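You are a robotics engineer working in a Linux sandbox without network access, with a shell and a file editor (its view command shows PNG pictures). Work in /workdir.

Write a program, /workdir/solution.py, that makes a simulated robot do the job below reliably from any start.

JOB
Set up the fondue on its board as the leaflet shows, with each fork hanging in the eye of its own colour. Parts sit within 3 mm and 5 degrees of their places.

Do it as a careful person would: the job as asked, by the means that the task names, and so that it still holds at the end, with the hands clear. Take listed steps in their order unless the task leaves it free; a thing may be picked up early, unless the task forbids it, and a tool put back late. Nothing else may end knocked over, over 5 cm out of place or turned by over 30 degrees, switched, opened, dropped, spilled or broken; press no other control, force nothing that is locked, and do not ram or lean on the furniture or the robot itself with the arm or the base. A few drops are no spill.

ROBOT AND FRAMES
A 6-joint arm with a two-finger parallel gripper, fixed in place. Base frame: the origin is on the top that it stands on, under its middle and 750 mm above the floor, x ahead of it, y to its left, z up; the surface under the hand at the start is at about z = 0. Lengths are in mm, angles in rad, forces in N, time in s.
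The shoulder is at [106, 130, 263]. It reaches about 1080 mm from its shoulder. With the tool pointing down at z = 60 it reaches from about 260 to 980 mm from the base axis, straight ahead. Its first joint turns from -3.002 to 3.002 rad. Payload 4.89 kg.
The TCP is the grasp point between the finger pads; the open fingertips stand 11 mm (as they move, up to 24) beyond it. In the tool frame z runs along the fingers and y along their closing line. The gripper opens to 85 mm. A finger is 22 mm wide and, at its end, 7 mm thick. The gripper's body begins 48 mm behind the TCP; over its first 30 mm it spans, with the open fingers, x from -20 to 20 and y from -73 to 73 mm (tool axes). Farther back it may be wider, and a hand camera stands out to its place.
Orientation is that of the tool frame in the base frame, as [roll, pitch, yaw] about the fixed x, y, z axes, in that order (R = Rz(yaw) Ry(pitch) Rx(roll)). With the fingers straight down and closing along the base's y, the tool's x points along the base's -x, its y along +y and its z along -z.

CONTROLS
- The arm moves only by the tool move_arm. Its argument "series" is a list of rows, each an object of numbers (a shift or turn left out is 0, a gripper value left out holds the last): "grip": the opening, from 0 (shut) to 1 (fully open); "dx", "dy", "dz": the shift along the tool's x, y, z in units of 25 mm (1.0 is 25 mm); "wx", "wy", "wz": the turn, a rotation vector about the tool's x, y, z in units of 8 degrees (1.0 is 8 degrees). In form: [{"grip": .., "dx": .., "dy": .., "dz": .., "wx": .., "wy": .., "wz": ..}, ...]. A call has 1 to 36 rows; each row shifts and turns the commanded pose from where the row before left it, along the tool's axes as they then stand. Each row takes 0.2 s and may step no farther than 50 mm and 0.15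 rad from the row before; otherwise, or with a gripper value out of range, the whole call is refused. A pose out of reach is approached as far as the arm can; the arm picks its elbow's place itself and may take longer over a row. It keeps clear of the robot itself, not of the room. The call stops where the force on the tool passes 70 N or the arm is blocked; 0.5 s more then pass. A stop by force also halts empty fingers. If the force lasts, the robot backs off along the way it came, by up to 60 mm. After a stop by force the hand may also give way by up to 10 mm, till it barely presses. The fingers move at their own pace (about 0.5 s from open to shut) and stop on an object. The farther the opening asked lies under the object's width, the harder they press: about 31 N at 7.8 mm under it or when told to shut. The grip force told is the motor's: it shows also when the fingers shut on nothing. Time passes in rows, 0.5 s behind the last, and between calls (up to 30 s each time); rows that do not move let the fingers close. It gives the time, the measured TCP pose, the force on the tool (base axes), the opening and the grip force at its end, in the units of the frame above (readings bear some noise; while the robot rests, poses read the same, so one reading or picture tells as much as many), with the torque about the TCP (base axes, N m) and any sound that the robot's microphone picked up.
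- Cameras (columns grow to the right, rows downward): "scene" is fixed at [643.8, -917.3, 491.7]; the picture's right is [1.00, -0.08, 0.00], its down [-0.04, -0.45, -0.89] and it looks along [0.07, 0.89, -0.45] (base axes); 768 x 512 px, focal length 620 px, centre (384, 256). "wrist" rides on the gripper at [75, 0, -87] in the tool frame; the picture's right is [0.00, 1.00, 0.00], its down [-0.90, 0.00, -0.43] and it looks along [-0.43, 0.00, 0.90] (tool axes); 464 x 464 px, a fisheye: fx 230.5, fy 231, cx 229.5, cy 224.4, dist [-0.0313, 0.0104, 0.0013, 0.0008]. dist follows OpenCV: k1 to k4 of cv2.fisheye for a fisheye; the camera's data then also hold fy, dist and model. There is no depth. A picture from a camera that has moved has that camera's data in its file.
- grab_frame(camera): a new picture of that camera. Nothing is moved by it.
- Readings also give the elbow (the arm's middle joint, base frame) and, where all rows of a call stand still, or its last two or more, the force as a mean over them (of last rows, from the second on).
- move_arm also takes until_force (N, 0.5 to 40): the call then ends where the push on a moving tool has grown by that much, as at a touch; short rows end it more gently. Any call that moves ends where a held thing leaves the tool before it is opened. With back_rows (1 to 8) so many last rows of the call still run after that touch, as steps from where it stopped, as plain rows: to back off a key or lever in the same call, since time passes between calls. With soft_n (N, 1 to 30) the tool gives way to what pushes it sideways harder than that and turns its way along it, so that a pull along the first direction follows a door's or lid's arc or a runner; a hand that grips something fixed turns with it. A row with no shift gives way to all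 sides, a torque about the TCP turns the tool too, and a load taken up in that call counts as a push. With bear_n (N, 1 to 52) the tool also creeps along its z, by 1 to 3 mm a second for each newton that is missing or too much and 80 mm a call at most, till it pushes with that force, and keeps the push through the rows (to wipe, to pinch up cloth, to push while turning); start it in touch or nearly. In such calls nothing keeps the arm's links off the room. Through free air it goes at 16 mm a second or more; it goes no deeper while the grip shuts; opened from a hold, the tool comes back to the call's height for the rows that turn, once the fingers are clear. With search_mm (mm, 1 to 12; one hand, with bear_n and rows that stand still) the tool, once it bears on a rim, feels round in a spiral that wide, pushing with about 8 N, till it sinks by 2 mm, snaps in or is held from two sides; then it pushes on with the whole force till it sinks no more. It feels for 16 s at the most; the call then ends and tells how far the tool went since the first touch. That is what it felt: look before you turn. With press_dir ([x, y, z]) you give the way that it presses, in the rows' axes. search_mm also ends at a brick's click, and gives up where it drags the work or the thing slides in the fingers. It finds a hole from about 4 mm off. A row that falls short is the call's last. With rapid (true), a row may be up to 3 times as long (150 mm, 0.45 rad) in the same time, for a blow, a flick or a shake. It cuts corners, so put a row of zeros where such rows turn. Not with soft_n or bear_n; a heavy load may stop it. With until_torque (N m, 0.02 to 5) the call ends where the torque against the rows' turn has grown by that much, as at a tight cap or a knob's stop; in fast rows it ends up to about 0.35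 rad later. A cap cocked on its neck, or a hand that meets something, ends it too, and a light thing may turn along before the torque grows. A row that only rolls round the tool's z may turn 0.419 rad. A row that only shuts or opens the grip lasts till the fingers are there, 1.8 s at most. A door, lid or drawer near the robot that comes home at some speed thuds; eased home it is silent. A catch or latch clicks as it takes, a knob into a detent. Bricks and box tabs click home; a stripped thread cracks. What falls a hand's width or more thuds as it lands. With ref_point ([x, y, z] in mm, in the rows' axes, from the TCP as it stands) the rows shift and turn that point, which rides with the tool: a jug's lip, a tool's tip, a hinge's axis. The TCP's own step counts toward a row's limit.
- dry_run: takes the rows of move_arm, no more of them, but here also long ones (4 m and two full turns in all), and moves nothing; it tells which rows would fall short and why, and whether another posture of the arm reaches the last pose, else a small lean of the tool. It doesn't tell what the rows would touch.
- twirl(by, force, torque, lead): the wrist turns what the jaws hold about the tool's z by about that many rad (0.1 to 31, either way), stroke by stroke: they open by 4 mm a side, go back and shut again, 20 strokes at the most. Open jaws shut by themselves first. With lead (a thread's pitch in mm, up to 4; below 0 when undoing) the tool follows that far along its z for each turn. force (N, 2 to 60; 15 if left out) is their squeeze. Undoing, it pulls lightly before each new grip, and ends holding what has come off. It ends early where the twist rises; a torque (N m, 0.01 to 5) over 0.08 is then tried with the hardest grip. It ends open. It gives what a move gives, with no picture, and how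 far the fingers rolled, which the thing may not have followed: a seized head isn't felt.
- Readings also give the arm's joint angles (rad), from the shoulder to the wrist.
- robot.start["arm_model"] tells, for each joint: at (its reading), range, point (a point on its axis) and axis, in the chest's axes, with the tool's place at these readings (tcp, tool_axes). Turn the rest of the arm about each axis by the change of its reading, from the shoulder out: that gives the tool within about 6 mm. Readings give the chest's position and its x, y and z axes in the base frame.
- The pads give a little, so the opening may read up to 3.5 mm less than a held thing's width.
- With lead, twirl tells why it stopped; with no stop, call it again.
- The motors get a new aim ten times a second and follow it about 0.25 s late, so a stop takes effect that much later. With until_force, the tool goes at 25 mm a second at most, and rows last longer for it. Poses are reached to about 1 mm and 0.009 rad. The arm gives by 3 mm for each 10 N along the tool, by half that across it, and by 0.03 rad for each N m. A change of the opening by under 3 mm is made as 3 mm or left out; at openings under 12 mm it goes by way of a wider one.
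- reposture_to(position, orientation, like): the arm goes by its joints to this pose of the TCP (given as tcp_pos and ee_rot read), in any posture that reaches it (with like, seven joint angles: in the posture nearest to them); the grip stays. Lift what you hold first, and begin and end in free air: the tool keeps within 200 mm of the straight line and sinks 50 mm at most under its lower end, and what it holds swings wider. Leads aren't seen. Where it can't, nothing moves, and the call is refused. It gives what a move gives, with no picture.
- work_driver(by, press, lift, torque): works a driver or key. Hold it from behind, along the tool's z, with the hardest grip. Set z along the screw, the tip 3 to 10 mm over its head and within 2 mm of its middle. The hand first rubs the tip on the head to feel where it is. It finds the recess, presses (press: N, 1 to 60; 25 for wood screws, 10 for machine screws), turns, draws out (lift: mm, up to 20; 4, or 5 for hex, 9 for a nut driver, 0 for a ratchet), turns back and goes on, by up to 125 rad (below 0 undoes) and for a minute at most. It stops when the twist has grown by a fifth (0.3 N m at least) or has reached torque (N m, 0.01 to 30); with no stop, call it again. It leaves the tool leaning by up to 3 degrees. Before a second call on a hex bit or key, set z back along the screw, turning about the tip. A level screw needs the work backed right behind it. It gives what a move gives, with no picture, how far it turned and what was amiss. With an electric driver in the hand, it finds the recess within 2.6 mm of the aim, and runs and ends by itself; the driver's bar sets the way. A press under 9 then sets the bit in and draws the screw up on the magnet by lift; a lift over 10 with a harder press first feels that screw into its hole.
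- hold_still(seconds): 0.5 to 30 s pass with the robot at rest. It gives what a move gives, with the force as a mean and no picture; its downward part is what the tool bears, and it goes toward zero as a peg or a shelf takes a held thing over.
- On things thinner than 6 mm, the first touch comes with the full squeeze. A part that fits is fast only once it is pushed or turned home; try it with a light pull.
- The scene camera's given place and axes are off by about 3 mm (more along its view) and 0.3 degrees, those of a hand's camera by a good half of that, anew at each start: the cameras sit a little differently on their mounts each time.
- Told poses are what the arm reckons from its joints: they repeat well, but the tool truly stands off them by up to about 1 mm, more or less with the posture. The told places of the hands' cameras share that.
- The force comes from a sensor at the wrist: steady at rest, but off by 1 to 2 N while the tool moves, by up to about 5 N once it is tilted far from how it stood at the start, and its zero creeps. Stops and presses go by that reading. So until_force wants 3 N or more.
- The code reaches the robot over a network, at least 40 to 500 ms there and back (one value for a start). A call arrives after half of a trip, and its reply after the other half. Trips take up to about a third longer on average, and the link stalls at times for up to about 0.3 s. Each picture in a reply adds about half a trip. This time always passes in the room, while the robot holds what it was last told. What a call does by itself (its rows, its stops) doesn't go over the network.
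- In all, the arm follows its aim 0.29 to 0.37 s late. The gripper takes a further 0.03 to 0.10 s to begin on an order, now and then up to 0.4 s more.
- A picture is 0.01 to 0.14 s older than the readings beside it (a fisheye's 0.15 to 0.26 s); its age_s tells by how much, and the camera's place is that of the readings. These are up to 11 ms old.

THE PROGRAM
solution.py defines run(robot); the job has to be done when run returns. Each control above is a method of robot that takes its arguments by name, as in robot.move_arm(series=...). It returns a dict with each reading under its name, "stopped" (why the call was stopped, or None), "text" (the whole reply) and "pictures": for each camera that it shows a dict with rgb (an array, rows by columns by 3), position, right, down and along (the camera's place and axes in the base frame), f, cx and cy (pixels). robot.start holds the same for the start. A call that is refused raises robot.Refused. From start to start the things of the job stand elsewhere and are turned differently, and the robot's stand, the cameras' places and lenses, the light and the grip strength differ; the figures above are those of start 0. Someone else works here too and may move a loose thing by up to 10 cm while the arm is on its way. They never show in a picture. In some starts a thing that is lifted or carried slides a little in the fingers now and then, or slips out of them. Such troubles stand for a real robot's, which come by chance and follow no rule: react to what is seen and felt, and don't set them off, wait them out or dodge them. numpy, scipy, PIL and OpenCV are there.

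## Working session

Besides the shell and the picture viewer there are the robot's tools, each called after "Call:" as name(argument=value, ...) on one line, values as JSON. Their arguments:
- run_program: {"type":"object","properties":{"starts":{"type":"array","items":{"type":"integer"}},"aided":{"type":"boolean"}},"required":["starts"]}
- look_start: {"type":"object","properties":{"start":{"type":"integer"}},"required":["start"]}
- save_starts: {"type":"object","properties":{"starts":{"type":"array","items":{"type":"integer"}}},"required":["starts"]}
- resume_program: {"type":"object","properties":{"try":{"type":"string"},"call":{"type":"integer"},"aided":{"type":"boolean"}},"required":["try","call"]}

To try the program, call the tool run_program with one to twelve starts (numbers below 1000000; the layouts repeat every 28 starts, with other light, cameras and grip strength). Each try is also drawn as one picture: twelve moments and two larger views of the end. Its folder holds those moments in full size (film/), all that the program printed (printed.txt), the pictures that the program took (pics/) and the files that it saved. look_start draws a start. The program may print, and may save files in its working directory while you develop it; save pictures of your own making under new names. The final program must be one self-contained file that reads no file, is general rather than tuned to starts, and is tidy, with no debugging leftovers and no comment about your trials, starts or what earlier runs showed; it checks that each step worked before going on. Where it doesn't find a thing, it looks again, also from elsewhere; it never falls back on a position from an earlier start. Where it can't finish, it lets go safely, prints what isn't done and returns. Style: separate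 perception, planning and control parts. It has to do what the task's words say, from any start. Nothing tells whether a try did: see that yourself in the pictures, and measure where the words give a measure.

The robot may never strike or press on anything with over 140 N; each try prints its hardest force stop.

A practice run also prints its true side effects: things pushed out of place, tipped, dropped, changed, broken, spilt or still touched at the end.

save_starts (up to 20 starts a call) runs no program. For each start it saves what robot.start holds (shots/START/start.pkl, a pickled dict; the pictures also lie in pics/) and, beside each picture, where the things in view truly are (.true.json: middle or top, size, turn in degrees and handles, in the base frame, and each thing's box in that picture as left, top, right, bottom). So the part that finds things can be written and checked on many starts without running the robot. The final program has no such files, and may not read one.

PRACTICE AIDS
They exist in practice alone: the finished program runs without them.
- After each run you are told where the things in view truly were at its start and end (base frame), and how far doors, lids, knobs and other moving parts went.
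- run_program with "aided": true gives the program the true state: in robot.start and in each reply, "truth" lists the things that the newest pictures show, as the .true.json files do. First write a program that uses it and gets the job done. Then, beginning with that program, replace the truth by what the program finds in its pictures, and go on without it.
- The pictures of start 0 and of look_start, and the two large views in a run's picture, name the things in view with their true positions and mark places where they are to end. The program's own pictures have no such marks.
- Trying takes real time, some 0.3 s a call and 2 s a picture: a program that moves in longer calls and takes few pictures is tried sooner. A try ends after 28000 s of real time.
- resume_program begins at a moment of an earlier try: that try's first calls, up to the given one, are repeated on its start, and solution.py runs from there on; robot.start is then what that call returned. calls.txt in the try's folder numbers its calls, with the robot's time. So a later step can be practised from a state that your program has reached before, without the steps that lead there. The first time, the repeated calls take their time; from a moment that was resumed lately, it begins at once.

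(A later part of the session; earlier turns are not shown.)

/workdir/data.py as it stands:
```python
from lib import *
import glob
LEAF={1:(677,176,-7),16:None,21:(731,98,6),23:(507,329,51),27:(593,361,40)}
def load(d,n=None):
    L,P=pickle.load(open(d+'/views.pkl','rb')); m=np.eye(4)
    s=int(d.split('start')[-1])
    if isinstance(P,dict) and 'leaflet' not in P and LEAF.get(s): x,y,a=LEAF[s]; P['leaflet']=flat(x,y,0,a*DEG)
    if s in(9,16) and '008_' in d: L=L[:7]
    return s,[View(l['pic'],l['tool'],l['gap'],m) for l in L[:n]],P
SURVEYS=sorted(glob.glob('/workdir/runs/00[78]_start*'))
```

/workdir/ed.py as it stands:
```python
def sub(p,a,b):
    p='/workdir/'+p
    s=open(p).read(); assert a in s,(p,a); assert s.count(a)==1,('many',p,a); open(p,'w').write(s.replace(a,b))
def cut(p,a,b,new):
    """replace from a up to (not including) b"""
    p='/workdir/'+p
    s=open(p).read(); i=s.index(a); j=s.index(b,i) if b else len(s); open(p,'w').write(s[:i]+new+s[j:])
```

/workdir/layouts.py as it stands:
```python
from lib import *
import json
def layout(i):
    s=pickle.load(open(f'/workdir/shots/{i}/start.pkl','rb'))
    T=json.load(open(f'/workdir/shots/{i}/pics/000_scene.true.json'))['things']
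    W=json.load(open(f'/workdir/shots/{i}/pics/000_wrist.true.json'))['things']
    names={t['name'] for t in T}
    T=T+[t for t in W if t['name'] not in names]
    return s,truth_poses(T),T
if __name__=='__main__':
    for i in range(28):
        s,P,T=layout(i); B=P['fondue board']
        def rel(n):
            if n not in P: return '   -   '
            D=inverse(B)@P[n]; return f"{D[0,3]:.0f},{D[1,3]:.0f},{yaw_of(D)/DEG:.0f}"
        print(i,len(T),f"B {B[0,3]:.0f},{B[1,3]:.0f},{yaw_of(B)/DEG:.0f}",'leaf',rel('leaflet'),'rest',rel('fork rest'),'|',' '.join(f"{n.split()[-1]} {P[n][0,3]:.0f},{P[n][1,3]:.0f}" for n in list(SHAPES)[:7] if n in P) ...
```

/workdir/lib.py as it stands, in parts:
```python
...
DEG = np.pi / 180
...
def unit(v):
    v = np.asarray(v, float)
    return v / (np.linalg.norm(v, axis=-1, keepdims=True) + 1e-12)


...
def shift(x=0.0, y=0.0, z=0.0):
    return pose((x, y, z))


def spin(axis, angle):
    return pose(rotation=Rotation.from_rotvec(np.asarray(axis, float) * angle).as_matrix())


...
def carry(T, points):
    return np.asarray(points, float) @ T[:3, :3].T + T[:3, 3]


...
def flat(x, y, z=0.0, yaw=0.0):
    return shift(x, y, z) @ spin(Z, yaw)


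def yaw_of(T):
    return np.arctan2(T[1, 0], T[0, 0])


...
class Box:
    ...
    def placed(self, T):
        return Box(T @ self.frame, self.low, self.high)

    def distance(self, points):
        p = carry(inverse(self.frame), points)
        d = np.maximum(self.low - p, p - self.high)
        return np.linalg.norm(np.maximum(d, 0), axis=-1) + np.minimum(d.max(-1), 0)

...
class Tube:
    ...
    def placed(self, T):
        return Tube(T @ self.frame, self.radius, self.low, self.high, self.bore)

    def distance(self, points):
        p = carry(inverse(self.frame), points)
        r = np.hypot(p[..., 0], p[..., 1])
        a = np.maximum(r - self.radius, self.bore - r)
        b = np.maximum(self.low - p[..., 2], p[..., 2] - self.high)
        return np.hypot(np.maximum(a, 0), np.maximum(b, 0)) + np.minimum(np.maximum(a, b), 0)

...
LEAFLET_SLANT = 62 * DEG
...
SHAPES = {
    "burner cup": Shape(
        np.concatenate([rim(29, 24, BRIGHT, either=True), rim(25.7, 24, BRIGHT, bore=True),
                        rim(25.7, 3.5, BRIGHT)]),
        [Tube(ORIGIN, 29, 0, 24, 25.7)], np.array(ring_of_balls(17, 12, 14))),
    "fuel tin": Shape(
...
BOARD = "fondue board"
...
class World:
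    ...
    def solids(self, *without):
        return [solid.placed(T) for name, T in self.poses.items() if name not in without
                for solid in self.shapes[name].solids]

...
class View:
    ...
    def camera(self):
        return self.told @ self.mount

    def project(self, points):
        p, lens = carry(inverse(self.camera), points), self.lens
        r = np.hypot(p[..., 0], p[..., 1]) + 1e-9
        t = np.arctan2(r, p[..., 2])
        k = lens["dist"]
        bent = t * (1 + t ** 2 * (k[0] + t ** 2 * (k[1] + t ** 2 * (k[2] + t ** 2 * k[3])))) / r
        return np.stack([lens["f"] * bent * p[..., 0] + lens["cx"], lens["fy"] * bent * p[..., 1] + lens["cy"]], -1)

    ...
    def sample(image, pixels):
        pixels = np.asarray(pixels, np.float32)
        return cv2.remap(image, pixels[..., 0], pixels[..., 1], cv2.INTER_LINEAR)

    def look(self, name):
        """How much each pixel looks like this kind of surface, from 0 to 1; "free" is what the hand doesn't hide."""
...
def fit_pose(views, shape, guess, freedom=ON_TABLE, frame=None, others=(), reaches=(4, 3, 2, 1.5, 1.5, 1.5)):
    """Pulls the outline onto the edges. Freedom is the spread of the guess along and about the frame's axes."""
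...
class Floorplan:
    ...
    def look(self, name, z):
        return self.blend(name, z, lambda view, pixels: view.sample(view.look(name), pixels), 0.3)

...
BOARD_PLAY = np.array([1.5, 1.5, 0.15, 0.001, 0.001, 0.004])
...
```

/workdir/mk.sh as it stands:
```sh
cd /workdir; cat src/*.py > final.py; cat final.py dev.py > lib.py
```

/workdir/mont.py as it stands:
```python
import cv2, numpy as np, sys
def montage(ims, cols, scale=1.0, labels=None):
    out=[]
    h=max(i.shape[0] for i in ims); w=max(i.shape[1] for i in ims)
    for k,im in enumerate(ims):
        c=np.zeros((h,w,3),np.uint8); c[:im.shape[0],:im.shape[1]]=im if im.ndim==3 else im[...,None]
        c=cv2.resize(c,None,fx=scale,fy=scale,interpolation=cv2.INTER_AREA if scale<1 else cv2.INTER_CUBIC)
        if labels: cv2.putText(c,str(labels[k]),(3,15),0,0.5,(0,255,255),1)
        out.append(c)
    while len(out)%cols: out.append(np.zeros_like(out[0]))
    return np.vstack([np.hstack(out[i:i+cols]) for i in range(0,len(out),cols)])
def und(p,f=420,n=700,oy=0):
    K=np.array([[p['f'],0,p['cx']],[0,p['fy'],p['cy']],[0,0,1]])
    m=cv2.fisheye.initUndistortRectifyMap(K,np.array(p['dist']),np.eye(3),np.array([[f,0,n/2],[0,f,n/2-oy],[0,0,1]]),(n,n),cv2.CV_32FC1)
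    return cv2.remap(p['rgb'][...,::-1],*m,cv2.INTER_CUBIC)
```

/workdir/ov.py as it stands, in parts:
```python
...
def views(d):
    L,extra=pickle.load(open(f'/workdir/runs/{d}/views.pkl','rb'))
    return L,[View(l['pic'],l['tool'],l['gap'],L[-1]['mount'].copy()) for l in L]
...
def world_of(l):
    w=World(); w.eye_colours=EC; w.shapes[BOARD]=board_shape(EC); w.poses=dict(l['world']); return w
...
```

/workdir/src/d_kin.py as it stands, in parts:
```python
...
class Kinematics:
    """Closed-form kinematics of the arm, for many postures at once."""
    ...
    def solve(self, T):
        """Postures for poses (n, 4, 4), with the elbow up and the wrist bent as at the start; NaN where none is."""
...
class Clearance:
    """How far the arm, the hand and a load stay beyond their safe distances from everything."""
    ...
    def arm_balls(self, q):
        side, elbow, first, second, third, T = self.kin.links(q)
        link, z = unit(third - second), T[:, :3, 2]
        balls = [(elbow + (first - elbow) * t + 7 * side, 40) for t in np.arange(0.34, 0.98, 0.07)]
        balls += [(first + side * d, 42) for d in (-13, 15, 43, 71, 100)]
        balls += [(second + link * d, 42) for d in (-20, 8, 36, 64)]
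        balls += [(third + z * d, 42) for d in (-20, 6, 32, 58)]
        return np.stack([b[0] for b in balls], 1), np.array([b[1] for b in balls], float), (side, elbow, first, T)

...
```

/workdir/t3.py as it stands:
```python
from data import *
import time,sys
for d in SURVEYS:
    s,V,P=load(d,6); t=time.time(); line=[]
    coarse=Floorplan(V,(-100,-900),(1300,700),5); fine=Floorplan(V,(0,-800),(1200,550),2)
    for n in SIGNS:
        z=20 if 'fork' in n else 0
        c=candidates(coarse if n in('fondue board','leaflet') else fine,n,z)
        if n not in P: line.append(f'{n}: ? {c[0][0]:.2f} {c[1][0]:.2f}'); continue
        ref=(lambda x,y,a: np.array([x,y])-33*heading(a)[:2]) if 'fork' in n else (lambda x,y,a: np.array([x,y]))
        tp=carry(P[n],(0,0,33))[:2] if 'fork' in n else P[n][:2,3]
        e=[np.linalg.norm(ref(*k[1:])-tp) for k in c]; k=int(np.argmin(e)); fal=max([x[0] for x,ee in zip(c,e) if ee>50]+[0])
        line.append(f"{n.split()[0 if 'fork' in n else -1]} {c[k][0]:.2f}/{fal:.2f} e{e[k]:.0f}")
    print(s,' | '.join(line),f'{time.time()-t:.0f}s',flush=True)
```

View /workdir/runs/011_start0/film.png

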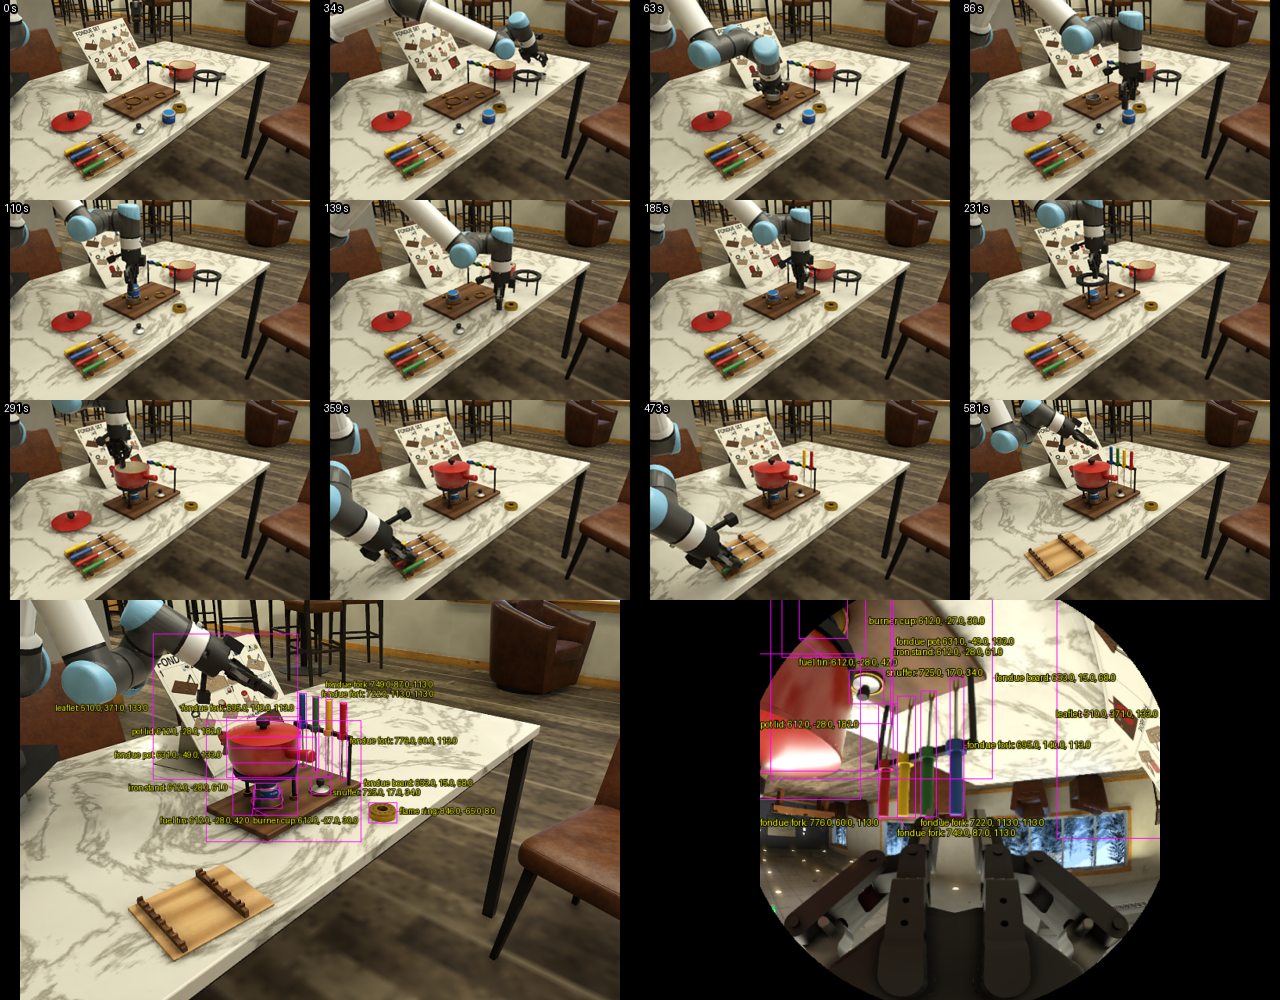

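```bash
cd /workdir && python - <<'E'
from ed import *
sub('src/d_kin.py','''        balls = [(elbow + (first - elbow) * t + 7 * side, 40) for t in np.arange(0.34, 0.98, 0.07)]
''','''        balls = [(self.kin.base + (elbow - self.kin.base) * t + 138 * side, 55) for t in np.arange(0.3, 1, 0.1)]
        balls += [(elbow + side * d, 58) for d in (0, 45, 90, 135, 160)]
        balls += [(elbow + (first - elbow) * t + 7 * side, 50 if t < 0.3 else 40) for t in np.arange(0.13, 0.98, 0.07)]
''')
E
sh mk.sh; cat > t11.py <<'E'
from ov import *
from layouts import layout
for st,leaf in((0,flat(502,327,0,48*DEG)),(0,flat(502,327,0,59*DEG)),(19,flat(597,-145,0,1*DEG))):
    L,V=views(f'011_start{st}'); s,_,_=layout(st); kin=Kinematics(s); cl=Clearance(kin,[])
    S=[x.placed(leaf) for x in SHAPES['leaflet'].solids]
    print(st,'assumed',L[0]['world']['leaflet'][:2,3],yaw_of(L[0]['world']['leaflet'])/DEG)
    for i,l in enumerate(L):
        q=kin.solve(l['tool']); c,r,_=cl.arm_balls(q)
        d=np.min([x.distance(c[0]) for x in S],0)-r
        if d.min()<15: print(' ',i,l['clock'],'ball',d.argmin(),round(d.min()),c[0,d.argmin()].round(),q.round(2),l['force'],[ (t['centre'],t['yaw']) for t in l['truth'] if t['name']=='leaflet'])
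    print([(i,t['centre'],t['yaw']) for i,l in enumerate(L) for t in l['truth'] if t['name']=='leaflet'][::4])
E
python t11.py
```

```text
0 assumed [538.29 306.49] 40.99999999999999
  5 39.3 ball 3 14 [311. 134. 321.] [[-0.02  1.34  0.63  2.5   1.15  2.54]] [ 2.62 -0.86  3.18] []
  6 46.6 ball 3 -7 [314. 139. 280.] [[0.   1.5  0.37 2.42 1.17 2.56]] [ 2.7  -0.79  2.95] []
  7 50.9 ball 3 -3 [313. 139. 293.] [[0.   1.45 0.41 2.4  1.17 2.56]] [ 2.64 -0.85  1.9 ] []
[(0, [502.0, 327.0, 133.0], 63.0), (8, [510.0, 371.0, 133.0], 59.0), (17, [510.0, 371.0, 133.0], 59.0), (33, [510.0, 371.0, 133.0], 59.0), (37, [510.0, 371.0, 133.0], 59.0), (41, [510.0, 371.0, 133.0], 59.0), (54, [510.0, 371.0, 133.0], 59.0), (62, [510.0, 371.0, 133.0], 59.0), (70, [510.0, 371.0, 133.0], 59.0)]
0 assumed [538.29 306.49] 40.99999999999999
  5 39.3 ball 4 0 [352. 133. 330.] [[-0.02  1.34  0.63  2.5   1.15  2.54]] [ 2.62 -0.86  3.18] []
  6 46.6 ball 4 -38 [356. 139. 283.] [[0.   1.5  0.37 2.42 1.17 2.56]] [ 2.7  -0.79  2.95] []
  7 50.9 ball 4 -30 [355. 139. 299.] [[0.   1.45 0.41 2.4  1.17 2.56]] [ 2.64 -0.85  1.9 ] []
  63 454.1 ball 30 4 [395. 105. 251.] [[-0.09  0.5   2.3   3.76  1.54 -0.02]] [3.92 0.2  1.8 ] [([510.0, 371.0, 133.0], 59.0)]
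  70 516.0 ball 30 3 [369. 101. 249.] [[-0.11  0.48  2.38  3.82  1.43 -0.1 ]] [3.91 0.27 2.  ] [([510.0, 371.0, 133.0], 59.0)]
[(0, [502.0, 327.0, 133.0], 63.0), (8, [510.0, 371.0, 133.0], 59.0), (17, [510.0, 371.0, 133.0], 59.0), (33, [510.0, 371.0, 133.0], 59.0), (37, [510.0, 371.0, 133.0], 59.0), (41, [510.0, 371.0, 133.0], 59.0), (54, [510.0, 371.0, 133.0], 59.0), (62, [510.0, 371.0, 133.0], 59.0), (70, [510.0, 371.0, 133.0], 59.0)]
19 assumed [ 672.41 -178.26] -16.999999999999996
  5 36.6 ball 4 0 [369. -88. 329.] [[-0.72  1.35  0.64  2.6   1.3   2.76]] [0.98 2.61 0.12] []
  6 40.6 ball 4 -17 [372. -89. 312.] [[-0.72  1.41  0.53  2.56  1.29  2.77]] [ 1.26  2.87 -0.02] []
  7 45.9 ball 4 7 [368. -86. 336.] [[-0.72  1.32  0.55  2.5   1.29  2.77]] [ 1.07  2.95 -0.09] []
  75 471.0 ball 30 -28 [ 383. -185.  172.] [[-0.89  0.74  2.22  4.11  1.42 -0.07]] [1.85 5.07 0.5 ] [([594.0, -137.0, 133.0], -1.0)]
  76 476.2 ball 30 1 [ 383. -185.  232.] [[-0.89  0.57  2.24  3.95  1.42 -0.07]] [1.78 5.6  0.2 ] [([594.0, -137.0, 133.0], -1.0)]
[(0, [597.0, -145.0, 133.0], 1.0), (12, [596.0, -141.0, 133.0], 0.0), (20, [596.0, -141.0, 133.0], 0.0), (28, [596.0, -141.0, 133.0], 0.0), (32, [596.0, -141.0, 133.0], 0.0), (36, [596.0, -141.0, 133.0], 0.0), (40, [596.0, -141.0, 133.0], 0.0), (44, [596.0, -141.0, 133.0], 0.0), (48, [596.0, -141.0, 133.0], 0.0), (56, [596.0, -141.0, 133.0], 0.0), (76, [594.0, -137.0, 133.0], -1.0)]
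```

```bash
cd /workdir && python t3.py; cat t5.py; cat > t12.py <<'E'
from lib import *
import glob
for d in sorted(glob.glob('runs/01[01]_start*')):
    L,_=pickle.load(open(d+'/views.pkl','rb')); last={}; out=[]
    for i,l in enumerate(L):
        for t in l['truth'] or []:
            n=t['name']
            if n=='fondue fork': continue
            c=np.array(t['centre'])
            if n in last and np.linalg.norm(c-last[n][1])>12 and not any(L[k]['held']==n for k in range(max(last[n][0]-1,0),i+1)):
                out.append(f"{n.split()[-1]} {last[n][0]}->{i} {(c-last[n][1]).round()} dyaw {t['yaw']-last[n][2]:.0f} tooldist {np.linalg.norm(l['tool'][:3,3]-last[n][1]):.0f} held {l['held']}")
            last[n]=(i,c,t['yaw'])
    print(d,out)
E
python t12.py
```

```text
11 board 0.86/0.52 e4 | leaflet 0.22/0.01 e3 | cup 0.44/0.23 e1 | tin 0.62/0.17 e2 | ring 0.83/0.22 e3 | snuffer 0.57/0.26 e4 | stand 0.26/0.19 e9 | pot 0.44/0.04 e3 | lid 0.89/0.08 e1 | red 0.98/0.71 e2 | yellow 0.86/0.63 e1 | green 0.96/0.00 e3 | blue 0.98/0.54 e3 3s
2 board 0.85/0.00 e1 | leaflet 0.01/0.01 e3 | cup 0.29/0.20 e4 | tin 0.28/0.19 e1 | ring 0.46/0.23 e1 | snuffer 0.25/0.28 e6 | stand 0.48/0.15 e2 | pot 0.22/0.03 e2 | lid 0.81/0.10 e4 | red 0.97/0.47 e1 | yellow 0.70/0.56 e2 | green 0.96/0.00 e1 | blue 0.98/0.00 e2 2s
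1 board 0.79/0.49 e4 | leaflet 0.03/0.01 e5 | cup 0.28/0.19 e2 | tin 0.42/0.17 e4 | ring 0.27/0.22 e6 | snuffer 0.32/0.22 e3 | stand 0.52/0.14 e7 | pot 0.14/0.03 e4 | lid 0.75/0.10 e4 | red 0.96/0.60 e2 | yellow 0.82/0.55 e3 | green 0.94/0.00 e5 | blue 0.59/0.00 e4 2s
12 board 0.84/0.46 e4 | leaflet 0.03/0.01 e6 | cup 0.37/0.20 e2 | tin 0.57/0.17 e1 | ring 0.46/0.24 e2 | snuffer 0.48/0.32 e2 | stand 0.51/0.12 e5 | pot 0.20/0.04 e4 | lid 0.80/0.09 e2 | red 0.92/0.60 e1 | yellow 0.76/0.56 e1 | green 0.91/0.00 e2 | blue 0.93/0.47 e1 2s
16 board 0.82/0.00 e2 | leaflet: ? 0.03 0.01 | cup 0.34/0.19 e3 | tin 0.65/0.18 e0 | ring 0.82/0.28 e1 | snuffer 0.50/0.45 e3 | stand 0.67/0.15 e6 | pot 0.32/0.04 e3 | lid 0.90/0.08 e1 | red 0.57/0.61 e651 | yellow 0.78/0.58 e2 | green 0.28/0.28 e68 | blue 0.57/0.60 e1 2s
21 board 0.84/0.00 e7 | leaflet 0.02/0.00 e4 | cup 0.35/0.22 e3 | tin 0.70/0.18 e2 | ring 0.71/0.25 e3 | snuffer 0.53/0.29 e2 | stand 0.41/0.16 e5 | pot 0.37/0.03 e2 | lid 0.84/0.08 e3 | red 0.97/0.49 e3 | yellow 0.88/0.75 e4 | green 0.97/0.00 e4 | blue 0.98/0.55 e3 2s
23 board 0.84/0.00 e1 | leaflet 0.05/0.01 e2 | cup 0.32/0.24 e4 | tin 0.45/0.15 e1 | ring 0.50/0.23 e4 | snuffer 0.43/0.32 e4 | stand 0.65/0.20 e9 | pot 0.23/0.06 e7 | lid 0.79/0.12 e3 | red 0.97/0.67 e1 | yellow 0.77/0.57 e4 | green 0.98/0.00 e1 | blue 0.98/0.00 e1 2s
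25 board 0.71/0.00 e8 | leaflet 0.05/0.01 e4 | cup 0.32/0.33 e0 | tin 0.19/0.18 e2 | ring 0.30/0.30 e208 | snuffer 0.35/0.47 e648 | stand 0.46/0.15 e5 | pot 0.06/0.05 e5 | lid 0.59/0.07 e3 | red 0.96/0.59 e3 | yellow 0.70/0.62 e0 | green 0.95/0.00 e4 | blue 0.97/0.00 e4 2s
27 board 0.82/0.00 e2 | leaflet 0.34/0.00 e3 | cup 0.36/0.20 e1 | tin 0.55/0.18 e3 | ring 0.35/0.23 e5 | snuffer 0.49/0.32 e5 | stand 0.71/0.24 e8 | pot 0.31/0.05 e6 | lid 0.81/0.11 e2 | red 0.97/0.74 e2 | yellow 0.78/0.60 e2 | green 0.96/0.00 e2 | blue 0.98/0.45 e2 2s
9 board 0.87/0.46 e6 | leaflet 0.09/0.00 e4 | cup 0.28/0.23 e4 | tin 0.67/0.16 e2 | ring 0.82/0.27 e3 | snuffer 0.39/0.38 e6 | stand 0.57/0.14 e6 | pot 0.34/0.04 e3 | lid 0.88/0.09 e1 | red 0.64/0.64 e664 | yellow 0.85/0.58 e5 | green 0.27/0.27 e563 | blue 0.59/0.53 e10 2s
from data import *
import time
EC=('red','yellow','green','blue')
rng=np.random.default_rng(0)
for d in SURVEYS:
    s,V,P=load(d); t=time.time()
    B=P['fondue board']; sh=board_shape(EC)
    f=fit_pose(V[:6],sh,B@flat(4,-3,0,0.03))
    others=[x.placed(P[n]) for n in SHAPES if n in P for x in SHAPES[n].solids]
    line=f"{s} fan fit {difference(B,f.pose)[[0,1]]} {difference(B,f.pose)[5]/DEG:.1f} sup {f.support:.2f}/{f.points}"
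    T=calibrate(V[6:] if len(V)>7 else V,sh,f.pose,others)
    m=difference(ORIGIN,V[0].mount)
    print(line,'| cal',difference(B,T)[:3],f"{difference(B,T)[5]/DEG:.1f}",'mount',m[:3],m[3:]/DEG,f'{time.time()-t:.1f}s')
    out=[]
    for v in V[6:]:
        g=fit_pose([v],sh,T,others=others); out.append(f"{difference(T,g.pose)[:2]} {g.support:.2f}")
    print('    single',' '.join(out))
    out=[]
    for n in SHAPES:
        if n not in P: continue
        oth=[x.placed(P[k]) for k in SHAPES if k in P and k!=n for x in SHAPES[k].solids]+[x.placed(B) for x in sh.solids]
        g=fit_pose(V[:6],SHAPES[n],moved(P[n],(3,-3,0)),others=oth)
        out.append(f"{n.split()[0 if 'fork' in n else -1]} {np.linalg.norm((g.pose-P[n])[:2,3]):.1f}/{wrap(yaw_of(g.pose)-yaw_of(P[n]))/DEG:.0f}/{g.support:.2f}")
    print('    ',' '.join(out))
runs/010_start25 []
runs/011_start0 ['leaflet 3->8 [ 8. 44.  0.] dyaw -4 tooldist 379 held burner cup', 'ring 18->19 [51. 14.  0.] dyaw 1 tooldist 57 held None']
runs/011_start19 []
runs/011_start2 ['tin 11->12 [ 45. -74.   0.] dyaw -1 tooldist 68 held None']
runs/011_start22 []
runs/011_start27 ['tin 16->17 [-70.  24.   0.] dyaw 0 tooldist 68 held None']
runs/011_start6 []
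```

```bash
cd /workdir && cat > t13.py <<'E'
from data import *
from mont import montage
ims=[];lab=[]
for d in SURVEYS:
    s,V,P=load(d,6)
    if 'leaflet' not in P or s not in (2,1,25,27): continue
    F=P['leaflet']@shift(0,-27,133)@spin(X,LEAFLET_SLANT)
    u,v=np.meshgrid(np.arange(-240,240,1.0),np.arange(180,-180,-1.0))
    pts=carry(F,np.stack([u,v,0*u],-1))
    sc=[]
    for k,view in enumerate(V):
        sight=view.camera[:3,3]-F[:3,3]; px=view.project(pts).astype(np.float32)
        sc.append((view.sample(view.look('free'),px).mean()*max(0,unit(sight)@F[:3,2])/np.linalg.norm(sight)**2,k,px))
    sc.sort(key=lambda a:-a[0])
    for _,k,px in sc[:2]:
        ims.append(V[k].sample(V[k].rgb,px)[...,::-1].astype(np.uint8)); lab.append(f'{s}:{k}')
cv2.imwrite('v/a.png',montage(ims,4,0.8,lab))
E
python t13.py
```

```text
(no output)
```

View /workdir/v/a.png

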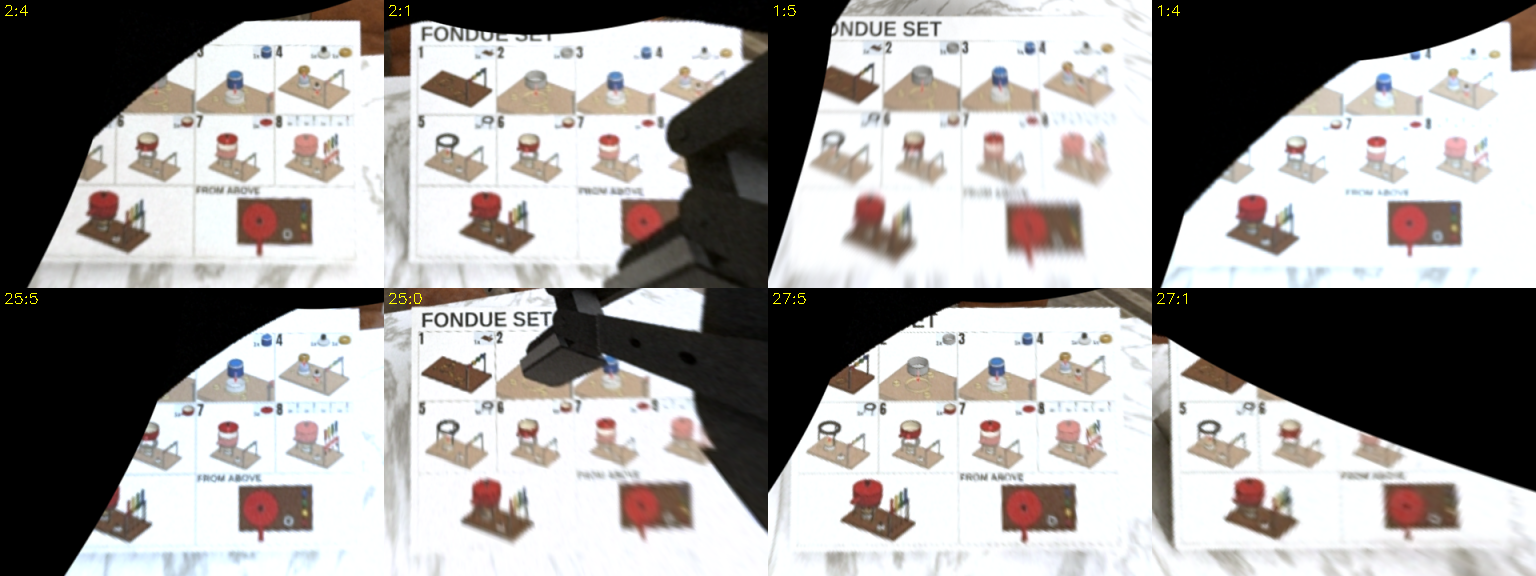

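```bash
cd /workdir && cat > t14.py <<'E'
from ov import *
L,V=views('011_start6')
for i,l in enumerate(L[:30]):
    w=world_of(l); T=w.poses[BOARD]
    f=fit_pose([V[i]],w.shapes[BOARD],T,BOARD_PLAY,others=w.solids(BOARD))
    print(i,l['clock'],l['held'],l['tool'][:3,3].round(),f'{f.support:.2f}/{f.points}',[(t['name'][-5:],t['centre'],t['yaw'],t['tilt']) for t in l['truth'] if t['name'] in(BOARD,'burner cup')])
E
python t14.py | cut -c1-170
```

```text
0 3.8 None [ 516. -130.  180.] 0.04/369 [('board', [593.0, -109.0, 68.0], 11.0, 0), ('r cup', [954.0, -262.0, 12.0], -150.0, 0)]
1 9.3 None [583. -66. 186.] 0.06/418 [('board', [593.0, -109.0, 68.0], 11.0, 0), ('r cup', [954.0, -262.0, 12.0], -150.0, 0)]
2 17.6 None [ 562. -151.  186.] 0.04/458 [('board', [593.0, -109.0, 68.0], 11.0, 0), ('r cup', [954.0, -262.0, 12.0], -150.0, 0)]
3 23.1 None [415. -82. 204.] 0.05/412 [('board', [593.0, -109.0, 68.0], 11.0, 0), ('r cup', [954.0, -262.0, 12.0], -150.0, 0)]
4 29.4 None [ 933. -253.  113.] 0.00/0 [('board', [593.0, -109.0, 68.0], 11.0, 0), ('r cup', [954.0, -262.0, 12.0], -150.0, 0)]
5 32.2 None [ 943. -258.   73.] 0.00/0 [('board', [593.0, -109.0, 68.0], 11.0, 0), ('r cup', [954.0, -262.0, 12.0], -150.0, 0)]
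6 38.0 None [ 954. -262.   33.] 0.00/0 [('board', [593.0, -109.0, 68.0], 11.0, 0), ('r cup', [954.0, -262.0, 12.0], -151.0, 0)]
7 41.2 burner cup [ 954. -262.   62.] 0.00/0 [('board', [593.0, -109.0, 68.0], 11.0, 0), ('r cup', [954.0, -262.0, 41.0], -151.0, 0)]
8 48.6 burner cup [ 457. -125.   96.] 0.05/343 [('board', [593.0, -109.0, 68.0], 11.0, 0), ('r cup', [457.0, -126.0, 75.0], -177.0, 0)]
9 51.6 burner cup [ 458. -126.   68.] 0.02/238 [('board', [593.0, -109.0, 68.0], 11.0, 0), ('r cup', [458.0, -127.0, 46.0], -177.0, 0)]
10 64.2 None [ 443. -110.  133.] 0.06/319 [('board', [593.0, -109.0, 68.0], 11.0, 0), ('r cup', [458.0, -126.0, 30.0], -177.0, 0)]
11 68.3 None [ 479. -303.  132.] 0.05/282 [('board', [593.0, -109.0, 68.0], 11.0, 0), ('r cup', [458.0, -126.0, 30.0], -177.0, 0)]
12 71.1 None [ 478. -305.   88.] 0.04/200 [('board', [593.0, -109.0, 68.0], 11.0, 0), ('r cup', [458.0, -126.0, 30.0], -177.0, 0)]
13 77.0 None [ 478. -305.   46.] 0.00/9 [('board', [593.0, -109.0, 68.0], 11.0, 0), ('r cup', [458.0, -126.0, 30.0], -177.0, 0)]
14 80.1 fuel tin [ 477. -305.   76.] 0.02/131 [('board', [593.0, -109.0, 68.0], 11.0, 0), ('r cup', [458.0, -126.0, 30.0], -177.0, 0)]
15 84.2 fuel tin [ 458. -127.  122.] 0.05/262 [('board', [593.0, -109.0, 68.0], 11.0, 0), ('r cup', [458.0, -126.0, 30.0], -177.0, 0)]
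16 87.3 fuel tin [ 458. -127.   98.] 0.06/203 [('board', [593.0, -109.0, 68.0], 11.0, 0), ('r cup', [458.0, -126.0, 30.0], -177.0, 0)]
17 97.0 None [ 458. -127.  159.] 0.08/315 [('board', [593.0, -109.0, 68.0], 11.0, 0), ('r cup', [458.0, -126.0, 30.0], -177.0, 0)]
18 101.5 None [ 347. -313.  108.] 0.17/82 [('board', [593.0, -109.0, 68.0], 11.0, 0), ('r cup', [458.0, -126.0, 30.0], -177.0, 0)]
19 104.3 None [ 346. -314.   65.] 0.03/4 [('board', [593.0, -109.0, 68.0], 11.0, 0), ('r cup', [458.0, -126.0, 30.0], -177.0, 0)]
20 110.1 None [ 347. -315.   22.] 0.00/0 [('board', [593.0, -109.0, 68.0], 11.0, 0), ('r cup', [458.0, -126.0, 30.0], -177.0, 0)]
21 113.3 flame ring [ 347. -315.   51.] 0.00/0 [('board', [593.0, -109.0, 68.0], 11.0, 0), ('r cup', [458.0, -126.0, 30.0], -177.0, 0)]
22 117.8 flame ring [ 458. -127.  120.] 0.04/258 [('board', [593.0, -109.0, 68.0], 11.0, 0), ('r cup', [458.0, -126.0, 30.0], -177.0, 0)]
23 120.8 flame ring [ 458. -127.   94.] 0.04/213 [('board', [593.0, -109.0, 68.0], 11.0, 0), ('r cup', [458.0, -126.0, 30.0], -177.0, 0)]
24 133.8 None [ 457. -127.  157.] 0.07/332 [('board', [593.0, -109.0, 68.0], 11.0, 0), ('r cup', [458.0, -126.0, 30.0], -177.0, 0)]
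25 138.5 None [ 658. -312.  124.] 0.00/64 [('board', [593.0, -109.0, 68.0], 11.0, 0), ('r cup', [458.0, -126.0, 30.0], -177.0, 0)]
26 141.5 None [ 659. -313.   81.] 0.01/18 [('board', [593.0, -109.0, 68.0], 11.0, 0), ('r cup', [458.0, -126.0, 30.0], -177.0, 0)]
27 148.5 None [ 659. -314.   39.] 0.00/0 [('board', [593.0, -109.0, 68.0], 11.0, 0), ('r cup', [458.0, -126.0, 30.0], -177.0, 0)]
28 151.7 snuffer [ 659. -313.   69.] 0.00/4 [('board', [593.0, -109.0, 68.0], 11.0, 0), ('r cup', [458.0, -126.0, 30.0], -177.0, 0)]
29 156.8 snuffer [ 576. -156.  102.] 0.05/309 [('board', [593.0, -109.0, 68.0], 11.0, 0), ('r cup', [458.0, -126.0, 30.0], -177.0, 0)]
```

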